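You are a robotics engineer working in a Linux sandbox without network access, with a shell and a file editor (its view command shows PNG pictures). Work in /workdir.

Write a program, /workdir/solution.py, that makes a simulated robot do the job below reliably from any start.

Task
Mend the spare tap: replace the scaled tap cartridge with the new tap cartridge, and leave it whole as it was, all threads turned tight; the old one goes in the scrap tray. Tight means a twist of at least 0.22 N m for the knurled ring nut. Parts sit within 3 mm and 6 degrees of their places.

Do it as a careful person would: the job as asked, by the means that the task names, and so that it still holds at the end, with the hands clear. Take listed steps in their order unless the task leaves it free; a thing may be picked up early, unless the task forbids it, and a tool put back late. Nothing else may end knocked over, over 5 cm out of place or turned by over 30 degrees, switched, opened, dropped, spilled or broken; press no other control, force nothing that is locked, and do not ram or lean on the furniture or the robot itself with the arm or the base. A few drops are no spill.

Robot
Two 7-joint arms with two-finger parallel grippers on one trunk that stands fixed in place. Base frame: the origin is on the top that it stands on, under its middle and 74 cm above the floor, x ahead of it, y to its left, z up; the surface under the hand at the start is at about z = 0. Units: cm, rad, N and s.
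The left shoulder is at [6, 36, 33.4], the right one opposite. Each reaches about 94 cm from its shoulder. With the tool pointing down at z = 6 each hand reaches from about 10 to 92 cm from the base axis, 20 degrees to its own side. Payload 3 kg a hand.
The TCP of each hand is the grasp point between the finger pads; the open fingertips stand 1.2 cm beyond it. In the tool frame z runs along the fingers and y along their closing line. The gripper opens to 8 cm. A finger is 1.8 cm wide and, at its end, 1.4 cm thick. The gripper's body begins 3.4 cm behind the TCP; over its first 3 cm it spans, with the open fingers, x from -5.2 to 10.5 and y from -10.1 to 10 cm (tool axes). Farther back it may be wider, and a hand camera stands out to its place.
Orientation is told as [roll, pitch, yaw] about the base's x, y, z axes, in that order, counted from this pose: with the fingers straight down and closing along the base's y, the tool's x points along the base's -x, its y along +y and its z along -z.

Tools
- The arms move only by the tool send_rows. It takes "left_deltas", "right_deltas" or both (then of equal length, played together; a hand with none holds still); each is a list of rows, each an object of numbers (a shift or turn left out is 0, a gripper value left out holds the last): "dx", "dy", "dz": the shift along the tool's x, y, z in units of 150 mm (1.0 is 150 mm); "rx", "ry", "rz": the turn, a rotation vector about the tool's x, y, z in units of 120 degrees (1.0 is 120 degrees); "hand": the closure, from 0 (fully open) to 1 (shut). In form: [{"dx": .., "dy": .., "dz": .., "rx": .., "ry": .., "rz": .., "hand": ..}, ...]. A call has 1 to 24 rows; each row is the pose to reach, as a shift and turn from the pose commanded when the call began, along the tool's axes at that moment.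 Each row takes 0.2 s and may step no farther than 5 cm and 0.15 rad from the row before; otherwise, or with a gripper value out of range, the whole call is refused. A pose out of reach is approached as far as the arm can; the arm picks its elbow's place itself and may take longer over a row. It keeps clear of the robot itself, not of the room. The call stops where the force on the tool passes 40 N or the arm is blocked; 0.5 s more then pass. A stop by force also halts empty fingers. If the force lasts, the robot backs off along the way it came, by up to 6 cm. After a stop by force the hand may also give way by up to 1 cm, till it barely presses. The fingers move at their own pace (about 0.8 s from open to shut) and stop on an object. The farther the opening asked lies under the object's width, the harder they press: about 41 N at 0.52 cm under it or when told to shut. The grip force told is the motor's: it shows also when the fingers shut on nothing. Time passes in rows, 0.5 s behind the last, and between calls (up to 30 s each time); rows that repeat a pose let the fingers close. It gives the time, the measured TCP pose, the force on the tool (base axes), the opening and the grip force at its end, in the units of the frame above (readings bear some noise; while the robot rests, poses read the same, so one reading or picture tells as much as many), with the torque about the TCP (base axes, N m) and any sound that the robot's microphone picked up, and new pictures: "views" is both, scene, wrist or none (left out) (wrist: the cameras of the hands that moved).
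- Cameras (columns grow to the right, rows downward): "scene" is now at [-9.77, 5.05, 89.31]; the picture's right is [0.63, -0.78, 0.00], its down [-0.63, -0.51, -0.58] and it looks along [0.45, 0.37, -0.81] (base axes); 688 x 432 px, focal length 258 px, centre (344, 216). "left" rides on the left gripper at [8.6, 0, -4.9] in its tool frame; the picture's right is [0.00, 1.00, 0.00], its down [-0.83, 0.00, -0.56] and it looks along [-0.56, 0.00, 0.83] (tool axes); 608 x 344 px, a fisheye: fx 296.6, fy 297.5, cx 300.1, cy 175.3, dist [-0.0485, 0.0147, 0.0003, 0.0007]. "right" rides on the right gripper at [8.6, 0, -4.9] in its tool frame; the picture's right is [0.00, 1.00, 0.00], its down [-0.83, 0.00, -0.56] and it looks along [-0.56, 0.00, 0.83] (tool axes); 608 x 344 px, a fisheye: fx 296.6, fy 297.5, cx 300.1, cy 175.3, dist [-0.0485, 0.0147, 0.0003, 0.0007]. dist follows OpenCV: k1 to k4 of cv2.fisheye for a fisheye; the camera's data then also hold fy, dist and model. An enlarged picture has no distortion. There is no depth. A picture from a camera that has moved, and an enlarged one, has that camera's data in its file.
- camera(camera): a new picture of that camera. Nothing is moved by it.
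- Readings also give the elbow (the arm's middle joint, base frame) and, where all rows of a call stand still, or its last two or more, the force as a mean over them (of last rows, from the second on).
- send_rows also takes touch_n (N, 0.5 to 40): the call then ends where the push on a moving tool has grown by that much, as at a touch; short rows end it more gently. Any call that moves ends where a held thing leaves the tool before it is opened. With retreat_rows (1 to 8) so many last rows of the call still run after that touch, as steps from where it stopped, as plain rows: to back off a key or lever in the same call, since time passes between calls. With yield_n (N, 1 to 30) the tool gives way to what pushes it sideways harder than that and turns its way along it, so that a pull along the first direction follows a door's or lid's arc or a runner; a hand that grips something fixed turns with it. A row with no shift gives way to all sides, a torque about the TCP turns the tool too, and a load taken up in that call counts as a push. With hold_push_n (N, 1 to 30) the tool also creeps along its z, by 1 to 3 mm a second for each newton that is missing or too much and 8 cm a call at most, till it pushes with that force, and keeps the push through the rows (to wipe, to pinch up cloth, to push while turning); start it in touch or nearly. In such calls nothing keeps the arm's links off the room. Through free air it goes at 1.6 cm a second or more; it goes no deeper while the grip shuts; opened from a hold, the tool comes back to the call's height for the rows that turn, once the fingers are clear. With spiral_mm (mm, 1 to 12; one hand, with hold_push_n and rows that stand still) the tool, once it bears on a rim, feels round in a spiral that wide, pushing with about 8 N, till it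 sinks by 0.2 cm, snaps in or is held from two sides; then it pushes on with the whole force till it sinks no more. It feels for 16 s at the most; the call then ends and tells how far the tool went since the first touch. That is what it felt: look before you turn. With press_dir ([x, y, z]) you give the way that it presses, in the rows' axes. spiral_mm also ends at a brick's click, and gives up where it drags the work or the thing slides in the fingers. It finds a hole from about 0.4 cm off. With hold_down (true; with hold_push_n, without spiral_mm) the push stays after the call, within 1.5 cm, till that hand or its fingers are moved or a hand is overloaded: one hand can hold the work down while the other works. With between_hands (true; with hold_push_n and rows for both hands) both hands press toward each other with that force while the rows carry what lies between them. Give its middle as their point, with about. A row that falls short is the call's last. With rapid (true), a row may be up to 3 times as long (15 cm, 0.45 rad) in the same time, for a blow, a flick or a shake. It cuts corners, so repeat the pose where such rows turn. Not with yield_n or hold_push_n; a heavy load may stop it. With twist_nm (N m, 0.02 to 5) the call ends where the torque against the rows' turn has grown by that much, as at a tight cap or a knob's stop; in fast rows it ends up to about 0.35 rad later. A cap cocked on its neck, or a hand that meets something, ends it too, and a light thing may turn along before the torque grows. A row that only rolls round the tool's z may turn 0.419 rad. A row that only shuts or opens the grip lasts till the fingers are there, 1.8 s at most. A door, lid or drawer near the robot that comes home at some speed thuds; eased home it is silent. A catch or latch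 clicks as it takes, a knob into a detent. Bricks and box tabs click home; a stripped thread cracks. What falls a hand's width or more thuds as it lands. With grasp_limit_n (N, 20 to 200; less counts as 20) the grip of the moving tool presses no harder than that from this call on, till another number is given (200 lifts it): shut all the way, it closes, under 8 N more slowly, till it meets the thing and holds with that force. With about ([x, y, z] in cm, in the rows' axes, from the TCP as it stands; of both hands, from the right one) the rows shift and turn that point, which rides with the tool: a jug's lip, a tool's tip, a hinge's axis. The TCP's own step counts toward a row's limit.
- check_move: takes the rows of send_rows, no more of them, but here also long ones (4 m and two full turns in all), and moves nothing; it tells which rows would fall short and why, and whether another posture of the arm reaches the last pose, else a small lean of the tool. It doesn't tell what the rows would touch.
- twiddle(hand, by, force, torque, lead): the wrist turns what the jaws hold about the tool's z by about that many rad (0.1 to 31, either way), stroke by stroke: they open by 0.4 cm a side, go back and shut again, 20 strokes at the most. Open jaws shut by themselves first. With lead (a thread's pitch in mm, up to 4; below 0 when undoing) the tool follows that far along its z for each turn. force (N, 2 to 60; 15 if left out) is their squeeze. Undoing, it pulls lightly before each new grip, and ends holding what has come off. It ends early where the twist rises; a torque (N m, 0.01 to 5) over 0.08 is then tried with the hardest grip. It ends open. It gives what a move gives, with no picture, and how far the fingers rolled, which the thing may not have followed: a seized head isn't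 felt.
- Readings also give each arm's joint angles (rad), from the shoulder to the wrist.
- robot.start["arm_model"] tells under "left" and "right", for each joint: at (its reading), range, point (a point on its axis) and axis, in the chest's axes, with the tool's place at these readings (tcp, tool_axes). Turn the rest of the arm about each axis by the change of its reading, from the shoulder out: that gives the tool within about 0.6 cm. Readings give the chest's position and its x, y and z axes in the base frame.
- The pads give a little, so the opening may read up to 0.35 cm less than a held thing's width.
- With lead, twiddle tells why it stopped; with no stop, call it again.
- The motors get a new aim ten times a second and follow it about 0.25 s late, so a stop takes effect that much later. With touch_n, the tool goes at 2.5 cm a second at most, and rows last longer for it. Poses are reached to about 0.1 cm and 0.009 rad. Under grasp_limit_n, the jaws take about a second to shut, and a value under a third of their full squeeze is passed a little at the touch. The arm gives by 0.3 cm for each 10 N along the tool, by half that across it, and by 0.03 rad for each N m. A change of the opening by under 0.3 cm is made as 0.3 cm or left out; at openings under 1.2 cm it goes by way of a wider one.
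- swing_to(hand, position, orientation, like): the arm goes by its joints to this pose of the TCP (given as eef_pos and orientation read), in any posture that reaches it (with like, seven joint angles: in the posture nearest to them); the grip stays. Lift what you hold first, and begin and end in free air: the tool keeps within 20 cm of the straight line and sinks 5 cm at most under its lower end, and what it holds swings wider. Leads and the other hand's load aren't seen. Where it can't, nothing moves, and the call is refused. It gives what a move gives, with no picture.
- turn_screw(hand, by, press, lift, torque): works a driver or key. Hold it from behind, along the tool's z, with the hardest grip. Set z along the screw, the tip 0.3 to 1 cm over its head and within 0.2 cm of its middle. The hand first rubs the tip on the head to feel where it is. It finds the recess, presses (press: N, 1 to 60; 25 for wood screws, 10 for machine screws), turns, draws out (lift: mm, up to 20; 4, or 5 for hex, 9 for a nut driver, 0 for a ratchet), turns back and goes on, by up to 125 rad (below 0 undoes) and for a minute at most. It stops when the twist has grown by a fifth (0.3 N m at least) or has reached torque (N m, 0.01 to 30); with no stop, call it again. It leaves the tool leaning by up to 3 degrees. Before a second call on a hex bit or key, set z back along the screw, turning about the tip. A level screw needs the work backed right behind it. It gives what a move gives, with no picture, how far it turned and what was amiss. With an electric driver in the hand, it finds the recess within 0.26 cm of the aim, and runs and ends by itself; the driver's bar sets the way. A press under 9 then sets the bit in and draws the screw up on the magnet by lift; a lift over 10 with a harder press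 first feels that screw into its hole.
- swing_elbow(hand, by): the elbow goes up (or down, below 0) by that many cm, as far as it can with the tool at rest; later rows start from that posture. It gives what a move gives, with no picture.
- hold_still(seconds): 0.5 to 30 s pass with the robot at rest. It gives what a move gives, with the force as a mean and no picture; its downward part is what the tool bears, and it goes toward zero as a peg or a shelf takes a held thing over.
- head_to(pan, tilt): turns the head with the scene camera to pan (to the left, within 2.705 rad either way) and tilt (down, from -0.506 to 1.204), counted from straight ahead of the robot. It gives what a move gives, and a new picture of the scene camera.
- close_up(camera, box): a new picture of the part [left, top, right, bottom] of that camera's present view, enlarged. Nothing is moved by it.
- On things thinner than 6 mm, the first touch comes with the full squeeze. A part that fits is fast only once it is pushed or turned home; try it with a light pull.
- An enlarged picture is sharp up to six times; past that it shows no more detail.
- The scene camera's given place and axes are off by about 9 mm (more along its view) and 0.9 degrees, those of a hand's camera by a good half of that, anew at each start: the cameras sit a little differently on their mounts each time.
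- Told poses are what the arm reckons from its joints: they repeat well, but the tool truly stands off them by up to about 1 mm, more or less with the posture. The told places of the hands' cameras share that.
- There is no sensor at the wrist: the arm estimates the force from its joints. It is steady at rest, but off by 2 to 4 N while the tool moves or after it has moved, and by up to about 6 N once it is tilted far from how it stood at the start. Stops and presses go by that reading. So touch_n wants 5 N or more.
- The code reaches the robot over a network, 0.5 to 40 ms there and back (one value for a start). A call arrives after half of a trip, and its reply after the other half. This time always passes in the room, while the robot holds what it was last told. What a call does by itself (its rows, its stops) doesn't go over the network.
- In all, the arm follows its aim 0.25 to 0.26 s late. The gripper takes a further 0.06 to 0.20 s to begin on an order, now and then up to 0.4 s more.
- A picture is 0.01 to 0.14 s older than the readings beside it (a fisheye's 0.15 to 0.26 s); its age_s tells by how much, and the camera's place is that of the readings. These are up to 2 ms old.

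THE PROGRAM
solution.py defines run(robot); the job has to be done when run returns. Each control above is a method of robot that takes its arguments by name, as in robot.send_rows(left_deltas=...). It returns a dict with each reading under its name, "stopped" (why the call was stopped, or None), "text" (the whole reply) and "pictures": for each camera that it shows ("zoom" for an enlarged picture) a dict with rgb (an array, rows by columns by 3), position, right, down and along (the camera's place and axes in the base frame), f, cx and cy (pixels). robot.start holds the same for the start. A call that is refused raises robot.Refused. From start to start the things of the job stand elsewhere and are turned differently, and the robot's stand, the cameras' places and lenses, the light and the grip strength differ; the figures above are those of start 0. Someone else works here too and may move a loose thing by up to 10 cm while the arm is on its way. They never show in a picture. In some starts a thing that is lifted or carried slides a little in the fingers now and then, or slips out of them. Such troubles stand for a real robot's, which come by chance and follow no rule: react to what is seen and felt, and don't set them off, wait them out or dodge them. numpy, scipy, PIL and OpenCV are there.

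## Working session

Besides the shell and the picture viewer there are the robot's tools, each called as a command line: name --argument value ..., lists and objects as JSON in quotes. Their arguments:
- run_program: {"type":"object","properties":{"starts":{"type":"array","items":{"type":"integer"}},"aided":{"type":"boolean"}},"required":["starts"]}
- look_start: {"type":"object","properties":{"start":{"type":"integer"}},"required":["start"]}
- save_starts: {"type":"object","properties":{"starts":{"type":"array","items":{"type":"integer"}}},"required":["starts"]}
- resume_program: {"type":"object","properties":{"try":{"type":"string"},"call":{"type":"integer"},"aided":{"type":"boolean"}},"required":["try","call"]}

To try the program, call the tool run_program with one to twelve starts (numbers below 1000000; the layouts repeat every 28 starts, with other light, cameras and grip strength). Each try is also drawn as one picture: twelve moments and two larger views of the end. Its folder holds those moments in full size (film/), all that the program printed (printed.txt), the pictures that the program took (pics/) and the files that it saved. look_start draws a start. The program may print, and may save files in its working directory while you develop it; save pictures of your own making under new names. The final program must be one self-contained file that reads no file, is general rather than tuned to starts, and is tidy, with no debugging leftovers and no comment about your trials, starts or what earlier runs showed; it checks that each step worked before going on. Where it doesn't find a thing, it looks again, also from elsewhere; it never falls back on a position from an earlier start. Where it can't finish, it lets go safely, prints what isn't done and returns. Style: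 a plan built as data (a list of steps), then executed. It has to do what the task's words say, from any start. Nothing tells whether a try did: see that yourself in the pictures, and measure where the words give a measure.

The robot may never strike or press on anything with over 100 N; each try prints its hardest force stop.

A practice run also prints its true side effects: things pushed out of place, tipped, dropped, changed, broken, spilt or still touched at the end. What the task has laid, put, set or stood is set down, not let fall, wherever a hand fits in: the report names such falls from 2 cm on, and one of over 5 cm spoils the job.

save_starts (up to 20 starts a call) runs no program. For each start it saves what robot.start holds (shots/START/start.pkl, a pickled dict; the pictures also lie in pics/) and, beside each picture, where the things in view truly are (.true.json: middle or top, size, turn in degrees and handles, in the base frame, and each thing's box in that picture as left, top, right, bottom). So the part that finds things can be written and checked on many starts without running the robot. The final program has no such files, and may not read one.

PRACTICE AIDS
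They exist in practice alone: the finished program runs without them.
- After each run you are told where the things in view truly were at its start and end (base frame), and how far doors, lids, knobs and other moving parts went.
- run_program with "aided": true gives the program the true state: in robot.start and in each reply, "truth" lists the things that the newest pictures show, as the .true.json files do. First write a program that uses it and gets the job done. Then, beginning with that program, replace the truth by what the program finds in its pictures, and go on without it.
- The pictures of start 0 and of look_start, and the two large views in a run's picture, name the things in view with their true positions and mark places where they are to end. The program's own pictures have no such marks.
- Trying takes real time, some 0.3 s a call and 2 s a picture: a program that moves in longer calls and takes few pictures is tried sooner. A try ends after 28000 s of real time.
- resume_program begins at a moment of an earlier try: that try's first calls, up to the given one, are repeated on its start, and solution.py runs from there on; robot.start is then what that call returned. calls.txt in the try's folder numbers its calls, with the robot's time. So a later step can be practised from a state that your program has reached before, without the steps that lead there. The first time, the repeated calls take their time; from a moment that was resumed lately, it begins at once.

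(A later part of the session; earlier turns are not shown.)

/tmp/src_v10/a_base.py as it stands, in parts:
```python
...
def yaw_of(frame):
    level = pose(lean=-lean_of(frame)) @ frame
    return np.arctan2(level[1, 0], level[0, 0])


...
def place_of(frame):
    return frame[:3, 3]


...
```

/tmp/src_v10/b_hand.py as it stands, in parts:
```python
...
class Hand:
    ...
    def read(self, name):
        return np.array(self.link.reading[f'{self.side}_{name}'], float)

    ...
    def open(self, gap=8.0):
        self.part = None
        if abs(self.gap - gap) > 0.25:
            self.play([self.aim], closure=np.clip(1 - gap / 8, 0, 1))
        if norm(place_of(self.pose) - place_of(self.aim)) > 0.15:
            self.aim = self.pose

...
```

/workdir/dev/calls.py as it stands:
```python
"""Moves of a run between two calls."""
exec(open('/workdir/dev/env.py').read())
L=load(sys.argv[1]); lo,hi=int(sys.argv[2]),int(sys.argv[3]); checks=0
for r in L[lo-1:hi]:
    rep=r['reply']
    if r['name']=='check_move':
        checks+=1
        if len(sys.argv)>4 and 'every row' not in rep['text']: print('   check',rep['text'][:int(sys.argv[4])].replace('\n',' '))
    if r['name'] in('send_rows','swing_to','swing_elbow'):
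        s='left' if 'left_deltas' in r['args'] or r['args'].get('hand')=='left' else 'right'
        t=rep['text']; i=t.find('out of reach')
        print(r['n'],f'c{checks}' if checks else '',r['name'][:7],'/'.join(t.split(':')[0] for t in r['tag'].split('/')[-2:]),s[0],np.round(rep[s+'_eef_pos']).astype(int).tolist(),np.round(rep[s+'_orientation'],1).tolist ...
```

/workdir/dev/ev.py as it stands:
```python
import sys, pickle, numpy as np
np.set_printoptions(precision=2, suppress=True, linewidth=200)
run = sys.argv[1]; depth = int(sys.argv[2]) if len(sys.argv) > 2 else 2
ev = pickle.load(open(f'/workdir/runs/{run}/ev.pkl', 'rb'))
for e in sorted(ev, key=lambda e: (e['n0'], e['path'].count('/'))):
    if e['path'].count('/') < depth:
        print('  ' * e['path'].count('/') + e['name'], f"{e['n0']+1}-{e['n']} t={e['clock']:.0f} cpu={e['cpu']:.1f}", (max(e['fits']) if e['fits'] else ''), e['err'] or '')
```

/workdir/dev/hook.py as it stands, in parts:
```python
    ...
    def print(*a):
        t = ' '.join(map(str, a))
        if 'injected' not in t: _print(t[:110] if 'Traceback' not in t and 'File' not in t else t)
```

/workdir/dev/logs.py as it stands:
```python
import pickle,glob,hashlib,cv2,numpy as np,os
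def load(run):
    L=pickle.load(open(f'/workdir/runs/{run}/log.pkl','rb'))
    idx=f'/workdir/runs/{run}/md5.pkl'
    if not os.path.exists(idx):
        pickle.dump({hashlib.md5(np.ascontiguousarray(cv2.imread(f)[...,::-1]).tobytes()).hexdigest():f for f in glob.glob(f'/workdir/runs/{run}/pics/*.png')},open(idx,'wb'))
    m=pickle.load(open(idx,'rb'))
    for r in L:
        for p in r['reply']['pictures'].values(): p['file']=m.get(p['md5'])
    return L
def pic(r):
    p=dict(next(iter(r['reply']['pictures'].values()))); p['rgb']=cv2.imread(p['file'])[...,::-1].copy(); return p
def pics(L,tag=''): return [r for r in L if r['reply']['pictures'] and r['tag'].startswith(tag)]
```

run_program --starts '[100,107,109,110,111,112,113,114,115,116,117,118]' --aided true

```text
start 100: the program ran to its end; ended at 448 s after 358 calls; force stops 0; side effects: none; picture: runs/038_start100/film.png
truly, at the start (base frame, cm): new tap cartridge middle [19.6, 29.4, 4.2], turned -145.0 degrees; tap handle middle [35.5, 28.9, 15.0], turned -90.0 degrees; dome cover middle [35.5, 25.5, 12.3], turned -90.0 degrees; scrap tray top [19.3, 10.1, 0.4], turned 14.0 degrees; pump unit middle [52.5, -9.5, 7.6], turned -90.0 degrees; leaflet middle [55.5, 17.0, 13.3], turned -86.0 degrees; turned pump stand middle [52.5, -9.5, 5.0], turned -90.0 degrees; soap flask middle [43.5, -11.5, 5.6], turned -90.0 degrees; brush pot middle [28.5, -3.0, 2.4], turned -90.0 degrees; pump collar middle [35.0, -13.0, 1.0], turned -90.0 degrees; filter housing middle [39.1, 69.0, 6.9], turned -90.0 degrees; filter housing middle [30.3, 69.0, 6.9], turned -90.0 degrees; rail bow middle [52.4, -31.0, 7.5], turned -90.0 degrees; filter housing middle [21.5, 69.0, 6.9], turned -90.0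 degrees; pump head middle [27.0, -13.8, 1.1], turned -90.0 degrees
truly, at the end (base frame, cm): new tap cartridge middle [35.4, 25.5, 10.8], turned -88.0 degrees; tap handle middle [35.5, 28.8, 15.0], turned -89.0 degrees; dome cover middle [35.5, 25.5, 12.3], turned -154.0 degrees; scaled tap cartridge middle [19.2, 9.9, 4.6], turned -60.0 degrees; scrap tray top [19.3, 10.1, 0.4], turned 14.0 degrees; pump unit middle [52.5, -9.5, 7.6], turned -90.0 degrees; rail bow middle [52.4, -31.0, 7.5], turned -90.0 degrees; soap flask middle [43.5, -11.5, 5.6], turned -90.0 degrees; turned pump stand middle [52.5, -9.5, 5.0], turned -90.0 degrees; filter housing middle [30.3, 69.0, 6.9], turned -90.0 degrees; filter housing middle [21.5, 69.0, 6.9], turned -90.0 degrees; filter housing middle [39.1, 69.0, 6.9], turned -90.0 degrees; leaflet middle [67.9, -29.5, 13.3], turned -90.0 degrees; leaflet middle [55.5, 17.0, 13.3], turned -86.0 degrees; pump collar middle [35.0, -13.0, 1.0], turned -90.0 degrees
The tap is mended.
real 565

start 107: the program ran to its end; ended at 491 s after 382 calls; force stops 0; side effects: none; picture: runs/038_start107/film.png
truly, at the start (base frame, cm): new tap cartridge middle [28.1, 46.2, 4.2], turned -149.0 degrees; tap handle middle [30.5, 33.9, 15.0], turned -90.0 degrees; dome cover middle [30.5, 30.5, 12.3], turned -90.0 degrees; scrap tray top [22.9, 16.1, 0.4], turned 6.0 degrees; pump unit middle [47.5, -4.5, 7.6], turned -90.0 degrees; turned pump stand middle [47.5, -4.5, 5.0], turned -90.0 degrees; soap flask middle [38.5, -6.5, 5.6], turned -90.0 degrees; rail bow middle [47.4, -26.0, 7.5], turned -90.0 degrees; leaflet middle [62.9, -24.5, 13.3], turned -90.0 degrees; leaflet middle [58.8, 29.9, 13.3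], turned -98.0 degrees; filter housing middle [34.1, 74.0, 6.9], turned -90.0 degrees; filter housing middle [25.3, 74.0, 6.9], turned -90.0 degrees
truly, at the end (base frame, cm): new tap cartridge middle [30.3, 30.5, 10.8], turned -90.0 degrees; tap handle middle [30.5, 33.8, 15.0], turned -90.0 degrees; dome cover middle [30.5, 30.5, 12.3], turned 71.0 degrees; scaled tap cartridge middle [22.4, 16.0, 4.6], turned -90.0 degrees; scrap tray top [22.9, 16.1, 0.4], turned 6.0 degrees; pump unit middle [47.5, -4.5, 7.6], turned -90.0 degrees; rail bow middle [47.4, -26.0, 7.5], turned -90.0 degrees; turned pump stand middle [47.5, -4.5, 5.0], turned -90.0 degrees; leaflet middle [62.9, -24.5, 13.3], turned -90.0 degrees; soap flask middle [38.5, -6.5, 5.6], turned -90.0 degrees; filter housing middle [34.1, 74.0, 6.9], turned -90.0 degrees; filter housing middle [25.3, 74.0, 6.9], turned -90.0 degrees; long drilled block middle [47.5, -26.0, 1.7], turned -90.0 degrees; filter housing middle [16.5, 74.0, 6.9], turned -90.0 degrees; caddy base middle [35.6, -24.5, 2.7], turned -90.0 degrees
The tap is mended.
real 614

start 109: the program ran to its end; ended at 518 s after 408 calls; force stops 0; side effects: none; picture: runs/038_start109/film.png
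truly, at the start (base frame, cm): new tap cartridge middle [25.4, 55.2, 4.2], turned -154.0 degrees; tap handle middle [35.5, 38.9, 15.0], turned -90.0 degrees; dome cover middle [35.5, 35.5, 12.3], turned -90.0 degrees; scrap tray top [29.3, 19.3, 0.4], turned -34.0 degrees; pump unit middle [52.5, 0.5, 7.6], turned -90.0 degrees; turned pump stand middle [52.5, 0.5, 5.0], turned -90.0 degrees; leaflet middle [58.6, 35.1, 13.3], turned -108.0 degrees; soap flask middle [43.5, -1.5, 5.6], turned -90.0 degrees; rail bow middle [52.4, -21.0, 7.5], turned -90.0 degrees; leaflet middle [67.9, -19.5, 13.3], turned -90.0 degrees; pump collar middle [35.0, -3.0, 1.0], turned -90.0 degrees; filter housing middle [39.1, 79.0, 6.9], turned -90.0 degrees
truly, at the end (base frame, cm): new tap cartridge middle [35.4, 35.5, 10.8], turned -90.0 degrees; tap handle middle [35.5, 38.8, 15.0], turned -90.0 degrees; dome cover middle [35.5, 35.5, 12.3], turned -161.0 degrees; scaled tap cartridge middle [29.1, 19.2, 4.6], turned -90.0 degrees; scrap tray top [29.3, 19.3, 0.4], turned -34.0 degrees; rail bow middle [52.4, -21.0, 7.5], turned -90.0 degrees; pump unit middle [52.5, 0.5, 7.6], turned -90.0 degrees; soap flask middle [43.5, -1.5, 5.6], turned -90.0 degrees; leaflet middle [67.9, -19.5, 13.3], turned -90.0 degrees; turned pump stand middle [52.5, 0.5, 5.0], turned -90.0 degrees; long drilled block middle [52.5, -21.0, 1.7], turned -90.0 degrees; caddy base middle [40.6, -19.5, 2.7], turned -90.0 degrees; filter housing middle [30.3, 79.0, 6.9], turned -90.0 degrees; pump collar middle [35.0, -3.0, 1.0], turned -90.0 degrees; filter housing middle [21.5, 79.0, 6.9], turned -90.0 degrees; filter housing middle [39.1, 79.0, 6.9], turned -90.0 degrees
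take the dome cover off: the right hand was held up: stopped in row 4 (right hand): the force on the tool changed by as much as was asked; the commanded pose now lies on the row's line, as far along as the tool got
The tap is mended.
real 657

start 110: the program ran to its end; ended at 405 s after 321 calls; force stops 0; side effects: none; picture: runs/038_start110/film.png
truly, at the start (base frame, cm): new tap cartridge middle [23.3, 32.3, 4.2], turned -142.0 degrees; tap handle middle [35.5, 33.9, 15.0], turned -90.0 degrees; dome cover middle [35.5, 30.5, 12.3], turned -90.0 degrees; scrap tray top [25.0, 15.1, 0.4], turned -32.0 degrees; pump unit middle [52.5, -4.5, 7.6], turned -90.0 degrees; turned pump stand middle [52.5, -4.5, 5.0], turned -90.0 degrees; soap flask middle [43.5, -6.5, 5.6], turned -90.0 degrees; leaflet middle [55.8, 28.1, 13.3], turned -73.0 degrees; filter housing middle [39.1, 74.0, 6.9], turned -90.0 degrees; filter housing middle [30.3, 74.0, 6.9], turned -90.0 degrees; rail bow middle [52.4, -26.0, 7.5], turned -90.0 degrees; filter housing middle [21.5, 74.0, 6.9], turned -90.0 degrees; pump collar middle [35.0, -8.0, 1.0], turned -90.0 degrees; brush pot middle [28.5, 2.0, 2.4], turned -90.0 degrees
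truly, at the end (base frame, cm): new tap cartridge middle [35.3, 30.5, 10.8], turned -90.0 degrees; tap handle middle [35.5, 33.8, 15.0], turned -90.0 degrees; dome cover middle [35.5, 30.5, 12.3], turned -133.0 degrees; scaled tap cartridge middle [24.8, 14.9, 4.6], turned -91.0 degrees; scrap tray top [25.0, 15.1, 0.4], turned -32.0 degrees; pump unit middle [52.5, -4.5, 7.6], turned -90.0 degrees; rail bow middle [52.4, -26.0, 7.5], turned -90.0 degrees; soap flask middle [43.5, -6.5, 5.6], turned -90.0 degrees; turned pump stand middle [52.5, -4.5, 5.0], turned -90.0 degrees; leaflet middle [67.9, -24.5, 13.3], turned -90.0 degrees; filter housing middle [30.3, 74.0, 6.9], turned -90.0 degrees; filter housing middle [21.5, 74.0, 6.9], turned -90.0 degrees; filter housing middle [39.1, 74.0, 6.9], turned -90.0 degrees; long drilled block middle [52.5, -26.0, 1.7], turned -90.0 degrees; caddy base middle [40.6, -24.5, 2.7], turned -90.0 degrees; pump collar middle [35.0, -8.0, 1.0], turned -90.0 degrees
The tap is mended.
real 549

start 111: the program ran to its end; ended at 509 s after 390 calls; force stops 0; side effects: none; picture: runs/038_start111/film.png
truly, at the start (base frame, cm): new tap cartridge middle [22.6, 35.4, 4.2], turned 108.0 degrees; tap handle middle [30.5, 28.9, 15.0], turned -90.0 degrees; dome cover middle [30.5, 25.5, 12.3], turned -90.0 degrees; scrap tray top [12.5, 14.2, 0.4], turned 4.0 degrees; pump unit middle [47.5, -9.5, 7.6], turned -90.0 degrees; turned pump stand middle [47.5, -9.5, 5.0], turned -90.0 degrees; leaflet middle [52.0, 33.0, 13.3], turned -79.0 degrees; soap flask middle [38.5, -11.5, 5.6], turned -90.0 degrees; rail bow middle [47.4, -31.0, 7.5], turned -90.0 degrees
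truly, at the end (base frame, cm): new tap cartridge middle [30.4, 25.5, 10.8], turned -90.0 degrees; tap handle middle [30.5, 28.8, 15.0], turned -90.0 degrees; dome cover middle [30.5, 25.5, 12.3], turned -137.0 degrees; scaled tap cartridge middle [12.6, 14.2, 4.6], turned -60.0 degrees; scrap tray top [12.5, 14.2, 0.4], turned 4.0 degrees; pump unit middle [47.5, -9.5, 7.6], turned -90.0 degrees; rail bow middle [47.4, -31.0, 7.5], turned -90.0 degrees; turned pump stand middle [47.5, -9.5, 5.0], turned -90.0 degrees; soap flask middle [38.5, -11.5, 5.6], turned -90.0 degrees; leaflet middle [62.9, -29.5, 13.3], turned -90.0 degrees; filter housing middle [34.1, 69.0, 6.9], turned -90.0 degrees; filter housing middle [25.3, 69.0, 6.9], turned -90.0 degrees; filter housing middle [16.5, 69.0, 6.9], turned -90.0 degrees
put the new cartridge in: the right hand finds no way
The tap is mended.
real 628

start 112: the program ran to its end; ended at 573 s after 440 calls; force stops 0; side effects: none; picture: runs/038_start112/film.png
truly, at the start (base frame, cm): new tap cartridge middle [24.6, 32.5, 4.2], turned -102.0 degrees; tap handle middle [35.5, 28.9, 15.0], turned -90.0 degrees; dome cover middle [35.5, 25.5, 12.3], turned -90.0 degrees; scrap tray top [22.8, 11.2, 0.4], turned 11.0 degrees; leaflet middle [57.6, 20.7, 13.3], turned -103.0 degrees; pump unit middle [52.5, -9.5, 7.6], turned -90.0 degrees; turned pump stand middle [52.5, -9.5, 5.0], turned -90.0 degrees; soap flask middle [43.5, -11.5, 5.6], turned -90.0 degrees; filter housing middle [39.1, 69.0, 6.9], turned -90.0 degrees; filter housing middle [30.3, 69.0, 6.9], turned -90.0 degrees; brush pot middle [28.5, -3.0, 2.4], turned -90.0 degrees; filter housing middle [21.5, 69.0,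 6.9], turned -90.0 degrees; pump collar middle [35.0, -13.0, 1.0], turned -90.0 degrees; scrap tray middle [22.8, 11.2, 1.1], turned 11.0 degrees
truly, at the end (base frame, cm): new tap cartridge middle [35.3, 25.5, 10.8], turned -90.0 degrees; tap handle middle [35.4, 28.8, 15.0], turned -90.0 degrees; dome cover middle [35.5, 25.5, 12.3], turned 66.0 degrees; scaled tap cartridge middle [22.7, 11.3, 4.6], turned -90.0 degrees; scrap tray top [22.8, 11.2, 0.4], turned 11.0 degrees; pump unit middle [52.5, -9.5, 7.6], turned -90.0 degrees; rail bow middle [52.4, -31.0, 7.5], turned -90.0 degrees; soap flask middle [43.5, -11.5, 5.6], turned -90.0 degrees; turned pump stand middle [52.5, -9.5, 5.0], turned -90.0 degrees; filter housing middle [30.3, 69.0, 6.9], turned -90.0 degrees; filter housing middle [21.5, 69.0, 6.9], turned -90.0 degrees; filter housing middle [39.1, 69.0, 6.9], turned -90.0 degrees; leaflet middle [67.9, -29.5, 13.3], turned -90.0 degrees; pump collar middle [35.0, -13.0, 1.0], turned -90.0 degrees
unscrew the ring nut: the ring nut left the fingers
put the new cartridge in: the new cartridge left the fingers
The tap is mended.
real 701

start 113: the program ran to its end; ended at 422 s after 334 calls; force stops 0; side effects: none; picture: runs/038_start113/film.png
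truly, at the start (base frame, cm): new tap cartridge middle [24.5, 35.3, 4.2], turned -129.0 degrees; tap handle middle [35.5, 28.9, 15.0], turned -90.0 degrees; dome cover middle [35.5, 25.5, 12.3], turned -90.0 degrees; scrap tray top [23.6, 15.0, 0.4], turned -15.0 degrees; pump unit middle [52.5, -9.5, 7.6], turned -90.0 degrees; leaflet middle [53.9, 30.1, 13.3], turned -103.0 degrees; turned pump stand middle [52.5, -9.5, 5.0], turned -90.0 degrees; soap flask middle [43.5, -11.5, 5.6], turned -90.0 degrees; filter housing middle [39.1, 69.0, 6.9], turned -90.0 degrees; filter housing middle [30.3, 69.0, 6.9], turned -90.0 degrees; filter housing middle [21.5, 69.0, 6.9], turned -90.0 degrees; brush pot middle [28.5, -3.0, 2.4], turned -90.0 degrees
truly, at the end (base frame, cm): new tap cartridge middle [35.4, 25.5, 10.8], turned -90.0 degrees; tap handle middle [35.6, 28.8, 15.0], turned -90.0 degrees; dome cover middle [35.5, 25.5, 12.3], turned -161.0 degrees; scaled tap cartridge middle [23.3, 15.2, 4.6], turned -90.0 degrees; scrap tray top [23.6, 15.0, 0.4], turned -15.0 degrees; pump unit middle [52.5, -9.5, 7.6], turned -90.0 degrees; rail bow middle [52.4, -31.0, 7.5], turned -90.0 degrees; soap flask middle [43.5, -11.5, 5.6], turned -90.0 degrees; turned pump stand middle [52.5, -9.5, 5.0], turned -90.0 degrees; filter housing middle [30.3, 69.0, 6.9], turned -90.0 degrees; filter housing middle [21.5, 69.0, 6.9], turned -90.0 degrees; filter housing middle [39.1, 69.0, 6.9], turned -90.0 degrees; leaflet middle [67.9, -29.5, 13.3], turned -90.0 degrees; pump collar middle [35.0, -13.0, 1.0], turned -90.0 degrees
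The tap is mended.
real 549

start 114: the program ran to its end; ended at 474 s after 373 calls; force stops 0; side effects: none; picture: runs/038_start114/film.png
truly, at the start (base frame, cm): new tap cartridge middle [24.4, 41.7, 4.2], turned -99.0 degrees; tap handle middle [35.5, 28.9, 15.0], turned -90.0 degrees; dome cover middle [35.5, 25.5, 12.3], turned -90.0 degrees; scrap tray top [20.5, 28.4, 0.4], turned -90.0 degrees; pump unit middle [52.5, -9.5, 7.6], turned -90.0 degrees; leaflet middle [54.8, 26.4, 13.3], turned -82.0 degrees; turned pump stand middle [52.5, -9.5, 5.0], turned -90.0 degrees; soap flask middle [43.5, -11.5, 5.6], turned -90.0 degrees; filter housing middle [39.1, 69.0, 6.9], turned -90.0 degrees; brush pot middle [28.5, -3.0, 2.4], turned -90.0 degrees; filter housing middle [30.3, 69.0, 6.9], turned -90.0 degrees; pump collar middle [35.0, -13.0, 1.0], turned -90.0 degrees
truly, at the end (base frame, cm): new tap cartridge middle [35.4, 25.5, 10.8], turned -90.0 degrees; tap handle middle [35.5, 28.9, 15.0], turned -91.0 degrees; dome cover middle [35.5, 25.5, 12.3], turned 116.0 degrees; scaled tap cartridge middle [20.5, 28.1, 4.6], turned 30.0 degrees; scrap tray top [20.5, 28.4, 0.4], turned -90.0 degrees; pump unit middle [52.5, -9.5, 7.6], turned -90.0 degrees; rail bow middle [52.4, -31.0, 7.5], turned -90.0 degrees; soap flask middle [43.5, -11.5, 5.6], turned -90.0 degrees; turned pump stand middle [52.5, -9.5, 5.0], turned -90.0 degrees; filter housing middle [30.3, 69.0, 6.9], turned -90.0 degrees; leaflet middle [67.9, -29.5, 13.3], turned -90.0 degrees; filter housing middle [21.5, 69.0, 6.9], turned -90.0 degrees; filter housing middle [39.1, 69.0, 6.9], turned -90.0 degrees; pump collar middle [35.0, -13.0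, 1.0], turned -90.0 degrees
The tap is mended.
real 625

start 115: the program ran to its end; ended at 429 s after 329 calls; force stops 0; side effects: none; picture: runs/038_start115/film.png
truly, at the start (base frame, cm): new tap cartridge middle [41.3, 35.1, 4.2], turned 161.0 degrees; tap handle middle [35.5, 28.9, 15.0], turned -90.0 degrees; dome cover middle [35.5, 25.5, 12.3], turned -90.0 degrees; scrap tray top [18.7, 13.1, 0.4], turned 30.0 degrees; pump unit middle [52.5, -9.5, 7.6], turned -90.0 degrees; filter housing middle [39.1, 69.0, 6.9], turned -90.0 degrees; filter housing middle [30.3, 69.0, 6.9], turned -90.0 degrees; leaflet middle [60.4, 34.9, 13.3], turned -89.0 degrees; turned pump stand middle [52.5, -9.5, 5.0], turned -90.0 degrees; filter housing middle [21.5, 69.0, 6.9], turned -90.0 degrees; soap flask middle [43.5, -11.5, 5.6], turned -90.0 degrees; brush pot middle [28.5, -3.0, 2.4], turned -90.0 degrees
truly, at the end (base frame, cm): new tap cartridge middle [35.4, 25.5, 10.8], turned -90.0 degrees; tap handle middle [35.5, 28.9, 15.0], turned -90.0 degrees; dome cover middle [35.5, 25.5, 12.3], turned -137.0 degrees; scaled tap cartridge middle [18.6, 12.9, 4.6], turned -90.0 degrees; scrap tray top [18.7, 13.1, 0.4], turned 30.0 degrees; pump unit middle [52.5, -9.5, 7.6], turned -90.0 degrees; rail bow middle [52.4, -31.0, 7.5], turned -90.0 degrees; soap flask middle [43.5, -11.5, 5.6], turned -90.0 degrees; turned pump stand middle [52.5, -9.5, 5.0], turned -90.0 degrees; filter housing middle [30.3, 69.0, 6.9], turned -90.0 degrees; filter housing middle [21.5, 69.0, 6.9], turned -90.0 degrees; filter housing middle [39.1, 69.0, 6.9], turned -90.0 degrees; leaflet middle [67.9, -29.5, 13.3], turned -90.0 degrees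; pump collar middle [35.0, -13.0, 1.0], turned -90.0 degrees
The tap is mended.
real 549

start 116: the program ran to its end; ended at 502 s after 391 calls; force stops 0; side effects: none; picture: runs/038_start116/film.png
truly, at the start (base frame, cm): new tap cartridge middle [22.2, 26.4, 4.2], turned 131.0 degrees; tap handle middle [35.5, 28.9, 15.0], turned -90.0 degrees; dome cover middle [35.5, 25.5, 12.3], turned -90.0 degrees; scrap tray top [32.0, 11.0, 0.4], turned 2.0 degrees; pump unit middle [52.5, -9.5, 7.6], turned -90.0 degrees; leaflet middle [56.0, 26.9, 13.3], turned -82.0 degrees; turned pump stand middle [52.5, -9.5, 5.0], turned -90.0 degrees; soap flask middle [43.5, -11.5, 5.6], turned -90.0 degrees; scrap tray middle [32.0, 11.0, 1.1], turned 2.0 degrees; filter housing middle [39.1, 69.0, 6.9], turned -90.0 degrees; filter housing middle [30.3, 69.0, 6.9], turned -90.0 degrees; brush pot middle [28.5, -3.0, 2.4], turned -90.0 degrees; filter housing middle [21.5, 69.0, 6.9], turned -90.0 degrees; pump collar middle [35.0, -13.0, 1.0], turned -90.0 degrees
truly, at the end (base frame, cm): new tap cartridge middle [35.4, 25.5, 10.8], turned -90.0 degrees; tap handle middle [35.5, 28.8, 15.0], turned -90.0 degrees; dome cover middle [35.5, 25.5, 12.3], turned 167.0 degrees; scaled tap cartridge middle [31.8, 10.7, 4.6], turned -90.0 degrees; scrap tray top [32.0, 11.0, 0.4], turned 2.0 degrees; pump unit middle [52.5, -9.5, 7.6], turned -90.0 degrees; rail bow middle [52.4, -31.0, 7.5], turned -90.0 degrees; soap flask middle [43.5, -11.5, 5.6], turned -90.0 degrees; turned pump stand middle [52.5, -9.5, 5.0], turned -90.0 degrees; filter housing middle [30.3, 69.0, 6.9], turned -90.0 degrees; filter housing middle [21.5, 69.0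, 6.9], turned -90.0 degrees; filter housing middle [39.1, 69.0, 6.9], turned -90.0 degrees; leaflet middle [67.9, -29.5, 13.3], turned -90.0 degrees; pump collar middle [35.0, -13.0, 1.0], turned -90.0 degrees
The tap is mended.
real 655

start 117: the program ran to its end; ended at 500 s after 404 calls; force stops 0; side effects: none; picture: runs/038_start117/film.png
truly, at the start (base frame, cm): new tap cartridge middle [32.5, 51.4, 4.2], turned -68.0 degrees; tap handle middle [35.5, 38.9, 15.0], turned -90.0 degrees; dome cover middle [35.5, 35.5, 12.3], turned -90.0 degrees; scrap tray top [18.7, 25.0, 0.4], turned 14.0 degrees; pump unit middle [52.5, 0.5, 7.6], turned -90.0 degrees; soap flask middle [43.5, -1.5, 5.6], turned -90.0 degrees; turned pump stand middle [52.5, 0.5, 5.0], turned -90.0 degrees; rail bow middle [52.4, -21.0, 7.5], turned -90.0 degrees; leaflet middle [65.5, 32.3, 13.3], turned -92.0 degrees
truly, at the end (base frame, cm): new tap cartridge middle [35.3, 35.5, 10.8], turned -89.0 degrees; tap handle middle [35.5, 38.8, 15.0], turned -89.0 degrees; dome cover middle [35.5, 35.5, 12.3], turned 154.0 degrees; scaled tap cartridge middle [19.2, 23.3, 4.6], turned -90.0 degrees; scrap tray top [18.7, 25.0, 0.4], turned 14.0 degrees; rail bow middle [52.4, -21.0, 7.5], turned -90.0 degrees; pump unit middle [52.5, 0.5, 7.6], turned -90.0 degrees; soap flask middle [43.5, -1.5, 5.6], turned -90.0 degrees; leaflet middle [67.9, -19.5, 13.3], turned -90.0 degrees; turned pump stand middle [52.5, 0.5, 5.0], turned -90.0 degrees; long drilled block middle [52.5, -21.0, 1.7], turned -90.0 degrees; caddy base middle [40.6, -19.5, 2.7], turned -90.0 degrees; filter housing middle [30.3, 79.0, 6.9], turned -90.0 degrees; pump collar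 middle [35.0, -3.0, 1.0], turned -90.0 degrees; filter housing middle [21.5, 79.0, 6.9], turned -90.0 degrees; filter housing middle [39.1, 79.0, 6.9], turned -90.0 degrees
The tap is mended.
real 640

start 118: the program ran to its end; ended at 493 s after 385 calls; force stops 0; side effects: none; picture: runs/038_start118/film.png
truly, at the start (base frame, cm): new tap cartridge middle [30.6, 36.1, 4.2], turned -149.0 degrees; tap handle middle [35.5, 28.9, 15.0], turned -90.0 degrees; dome cover middle [35.5, 25.5, 12.3], turned -90.0 degrees; scrap tray top [19.9, 23.1, 0.4], turned -90.0 degrees; pump unit middle [52.5, -9.5, 7.6], turned -90.0 degrees; turned pump stand middle [52.5, -9.5, 5.0], turned -90.0 degrees; leaflet middle [56.6, 25.9, 13.3], turned -96.0 degrees; soap flask middle [43.5, -11.5, 5.6], turned -90.0 degrees; filter housing middle [39.1, 69.0, 6.9], turned -90.0 degrees; filter housing middle [30.3, 69.0, 6.9], turned -90.0 degrees; filter housing middle [21.5, 69.0, 6.9], turned -90.0 degrees; rail bow middle [52.4, -31.0, 7.5], turned -90.0 degrees; pump collar middle [35.0, -13.0, 1.0], turned -90.0 degrees; brush pot middle [28.5, -3.0, 2.4], turned -90.0 degrees; leaflet middle [67.9, -29.5, 13.3], turned -90.0 degrees
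truly, at the end (base frame, cm): new tap cartridge middle [35.4, 25.5, 10.8], turned -90.0 degrees; tap handle middle [35.5, 28.9, 15.0], turned -90.0 degrees; dome cover middle [35.5, 25.5, 12.3], turned -14.0 degrees; scaled tap cartridge middle [19.4, 22.9, 4.6], turned -60.0 degrees; scrap tray top [19.9, 23.1, 0.4], turned -90.0 degrees; pump unit middle [52.5, -9.5, 7.6], turned -90.0 degrees; rail bow middle [52.4, -31.0, 7.5], turned -90.0 degrees; soap flask middle [43.5, -11.5, 5.6], turned -90.0 degrees; turned pump stand middle [52.5, -9.5, 5.0], turned -90.0 degrees; filter housing middle [30.3, 69.0, 6.9], turned -90.0 degrees; filter housing middle [21.5, 69.0, 6.9], turned -90.0 degrees; filter housing middle [39.1, 69.0, 6.9], turned -90.0 degrees; leaflet middle [67.9, -29.5, 13.3], turned -90.0 degrees; pump collar middle [35.0, -13.0, 1.0], turned -90.0 degrees
take the handle off: the handle left the fingers
The tap is mended.
real 627
```

```bash
cd /workdir; python dev/ev.py 038_start109 4 | grep -B8 -A14 "Setback" | head -50 | cut -c1-130; python dev/ev.py 038_start111 4 | awk '/mount:new/{f=1} /mount:ring/{f=0} f' | cut -c1-130| head -40
```

```text
  set_aside:right:right 62-74 t=82 cpu=2.6 0.55 
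    sight_load:right 62-63 t=70 cpu=0.2 0.42 
    table_spot:right:right 64-64 t=70 cpu=0.2  
      choose_spot:right 64-64 t=70 cpu=0.1  
    travel:right 65-66 t=74 cpu=0.1  
    set_down:right 67-74 t=82 cpu=2.1 0.55 
      sight_load:right 67-68 t=74 cpu=0.2 0.41 
      locate:right:handle 73-74 t=82 cpu=1.9 0.55 
take_off:dome cover 75-94 t=107 cpu=0.8 0.56 Setback("the right hand was held up: stopped in row 4 (right hand): the force on the 
  hold:right:dome cover 75-86 t=99 cpu=0.3 0.42 
    take:dome cover 75-86 t=99 cpu=0.3 0.42 
      pick:right:dome cover 75-86 t=99 cpu=0.3 0.42 
  set_aside:right:right 87-94 t=107 cpu=0.5 0.56 Setback("the right hand was held up: stopped in row 4 (right hand): the force on 
    sight_load:right 87-88 t=100 cpu=0.2 0.45 
    table_spot:right:right 89-89 t=100 cpu=0.2  
      choose_spot:right 89-89 t=100 cpu=0.1  
    travel:right 90-91 t=104 cpu=0.0  
    set_down:right 92-94 t=107 cpu=0.2 0.56 Setback("the right hand was held up: stopped in row 4 (right hand): the force on the t
      sight_load:right 92-93 t=105 cpu=0.2 0.56 
come_free 95-97 t=114 cpu=0.0  
take_off:dome cover 98-138 t=159 cpu=3.2 0.61 
  hold:right:dome cover 98-125 t=143 cpu=2.0 0.61 
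    set_aside:right:right 98-110 t=128 cpu=1.1 0.61 
      sight_load:right 98-99 t=115 cpu=0.2 0.54 
      table_spot:right:right 100-100 t=115 cpu=0.3  
      travel:right 101-102 t=120 cpu=0.1  
      set_down:right 103-110 t=128 cpu=0.5 0.61 
    take:dome cover 111-125 t=143 cpu=0.9 0.59 
      pick:right:dome cover 111-125 t=143 cpu=0.9 0.59 
  set_aside:right:right 126-138 t=159 cpu=1.2 0.6 
    sight_load:right 126-127 t=144 cpu=0.2 0.48 
    table_spot:right:right 128-128 t=144 cpu=0.4  
mount:new cartridge 175-222 t=291 cpu=16.2 0.51 Setback('the right hand finds no way')
  hold:right:new cartridge 175-217 t=284 cpu=15.9 0.51 
    take:new cartridge 175-190 t=247 cpu=6.5 0.48 
      pick:right:new cartridge 175-174 t=223 cpu=0.0  
      pick:right:new cartridge 175-190 t=247 cpu=6.5 0.48 
    set_aside:right:right 191-203 t=261 cpu=4.1 0.49 
      sight_load:right 191-192 t=248 cpu=0.3 0.49 
      table_spot:right:right 193-193 t=248 cpu=0.2  
      travel:right 194-195 t=252 cpu=0.1  
      set_down:right 196-203 t=261 cpu=3.5 0.48 
    take:new cartridge 204-217 t=284 cpu=5.3 0.51 
      pick:right:new cartridge 204-217 t=284 cpu=5.3 0.51 
  sight_load:right 218-219 t=285 cpu=0.3 0.49 
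  travel:right 220-222 t=291 cpu=0.0  Setback('the right hand finds no way')
come_free 223-224 t=294 cpu=0.0  
mount:new cartridge 225-267 t=355 cpu=9.5 0.55 
  hold:right:new cartridge 225-253 t=337 cpu=8.6 0.55 
    set_aside:right:right 225-237 t=308 cpu=3.5 0.55 
      sight_load:right 225-226 t=295 cpu=0.3 0.5 
      table_spot:right:right 227-227 t=295 cpu=0.1  
      travel:right 228-229 t=299 cpu=0.0  
      set_down:right 230-237 t=308 cpu=3.0 0.55 
    take:new cartridge 238-253 t=337 cpu=5.1 0.51 
      pick:right:new cartridge 238-253 t=337 cpu=5.1 0.51 
  sight_load:right 254-255 t=338 cpu=0.3 0.49 
  travel:right 256-257 t=343 cpu=0.1  
  sight_load:right 258-259 t=344 cpu=0.3 0.53 
  sight_tap:right 260-260 t=344 cpu=0.1 0.28 
  insert:right 263-263 t=351 cpu=0.0  
  check_seat:right:new cartridge 266-267 t=355 cpu=0.1 0.44 
```

```bash
cd /workdir; python dev/calls.py 038_start109 87 111 | cut -c1-200; python dev/calls.py 038_start111 210 226 200 | cut -c1-250;  python - <<'E'
exec(open('/workdir/dev/env.py').read())
L=load('038_start109')
for n in (91,92,94,95): r=L[n-1]['reply']; print(n,r['right_eef_pos'],r['right_contact_force'],r['right_wrist_torque'])
print(L[92]['state']['tray'][:3,3],{k:place_of(v) for k,v in L[92]['state']['loose'].items()})
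L=load('038_start111'); s=L[219]['state']['hands']['right']; print(s['load'],np.degrees(yaw_of(s['aim'])), L[218-1]['reply']['right_joint angles'])
E
```

```text
91 c2 send_ro set_aside/travel r [14, 7, 6] [-0.0, 0.0, 0.5] e [12, -20, 61] q [1.1, 0.3, 0.3, 2.6, -0.3, 0.3, 1.0]  
94  send_ro set_aside/set_down r [14, 7, 3] [-0.0, 0.0, 0.5] e [13, -18, 60] q [1.1, 0.4, 0.2, 2.5, -0.3, 0.2, 1.1] stopped in row 4 (right hand): the force on the tool changed by as much as was a 
97  send_ro come_free r [14, 7, 11] [-0.0, 0.0, 0.5] e [10, -24, 64] q [1.0, 0.1, 0.3, 2.6, -0.1, 0.4, 0.9]  
102 c2 send_ro set_aside/travel r [25, 31, 7] [-0.0, 0.0, 2.6] e [21, -11, 48] q [0.9, 0.9, 0.5, 1.6, -0.5, 0.8, -1.0]  
105  send_ro set_aside/set_down r [25, 31, 4] [0.0, 0.0, 2.6] e [22, -10, 46] q [0.9, 0.9, 0.5, 1.5, -0.6, 0.8, -1.0]  
106  send_ro set_aside/set_down r [25, 31, 3] [0.0, 0.0, 2.6] e [22, -10, 46] q [0.9, 1.0, 0.5, 1.5, -0.6, 0.8, -1.0] stopped in row 9 (right hand): the force on the tool changed by as much as was a 
107  send_ro set_aside/set_down r [25, 31, 3] [0.0, 0.0, 2.6] e [22, -10, 46] q [0.9, 1.0, 0.5, 1.5, -0.6, 0.8, -1.0]  
108  send_ro set_aside/set_down r [25, 31, 11] [0.0, 0.0, 2.6] e [21, -12, 50] q [0.9, 0.8, 0.5, 1.6, -0.5, 0.9, -1.0]  
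210  send_ro pick/grip r [36, 15, 16] [-0.0, -0.0, 1.6] e [19, -21, 60] q [0.7, 0.4, 0.3, 2.1, -0.2, 0.7, -0.4]  
211  send_ro pick/grip r [36, 15, 15] [-0.0, -0.0, 1.6] e [19, -21, 60] q [0.7, 0.4, 0.3, 2.1, -0.2, 0.7, -0.4]  
212  send_ro pick/grip r [37, 15, 10] [-0.0, -0.0, 1.6] e [21, -19, 57] q [0.7, 0.5, 0.3, 2.0, -0.2, 0.6, -0.4]  
215  send_ro pick/grip r [37, 15, 8] [0.0, 0.0, 1.6] e [22, -18, 56] q [0.7, 0.6, 0.3, 2.0, -0.3, 0.6, -0.4]  
216  send_ro pick/grip r [37, 15, 8] [0.0, 0.0, 1.6] e [22, -18, 56] q [0.7, 0.6, 0.3, 2.0, -0.3, 0.6, -0.4]  
217  send_ro take/pick r [37, 15, 10] [0.0, 0.0, 1.6] e [21, -19, 57] q [0.7, 0.5, 0.3, 2.0, -0.3, 0.6, -0.4]  
220  send_ro mount/travel r [37, 15, 36] [0.0, 0.0, 1.6] e [14, -26, 64] q [0.7, 0.1, 0.4, 1.8, -0.1, 1.2, -0.5]  
221  send_ro mount/travel r [36, 6, 36] [0.0, 0.0, 1.6] e [8, -31, 66] q [0.6, -0.1, 0.4, 2.1, 0.0, 1.1, -0.7]  
222  swing_t mount/travel r [50, -10, 42] [0.0, 0.0, 0.4] e [8, -33, 66] q [0.3, -0.2, 0.3, 2.0, 0.0, 1.3, 0.1]  
91 [14.41, 6.98, 5.83] [-1.2, 0.7, -0.2] [0.06, -0.05, 0.33]
92 [14.42, 7.01, 5.83] [-1.2, 0.7, -0.3] [0.05, -0.06, 0.33]
94 [14.42, 7.02, 2.86] [0.8, -0.1, 1.4] [0.17, 0.12, 0.28]
95 [14.42, 7.03, 2.86] [0.9, 0.0, 1.1] [0.15, 0.1, 0.28]
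[29.2  19.32  0.  ] {'new cartridge': array([25.46, 55.41, -0.  ]), 'handle': array([16.04, 14.38, -0.  ])}
[[ 0.    1.   -0.02  0.02]
 [-1.    0.   -0.    0.01]
 [-0.    0.02  1.   -7.52]
 [ 0.    0.    0.    1.  ]] 91.1136478921571 [0.735, 0.52, 0.297, 2.039, -0.255, 0.621, -0.389]
```

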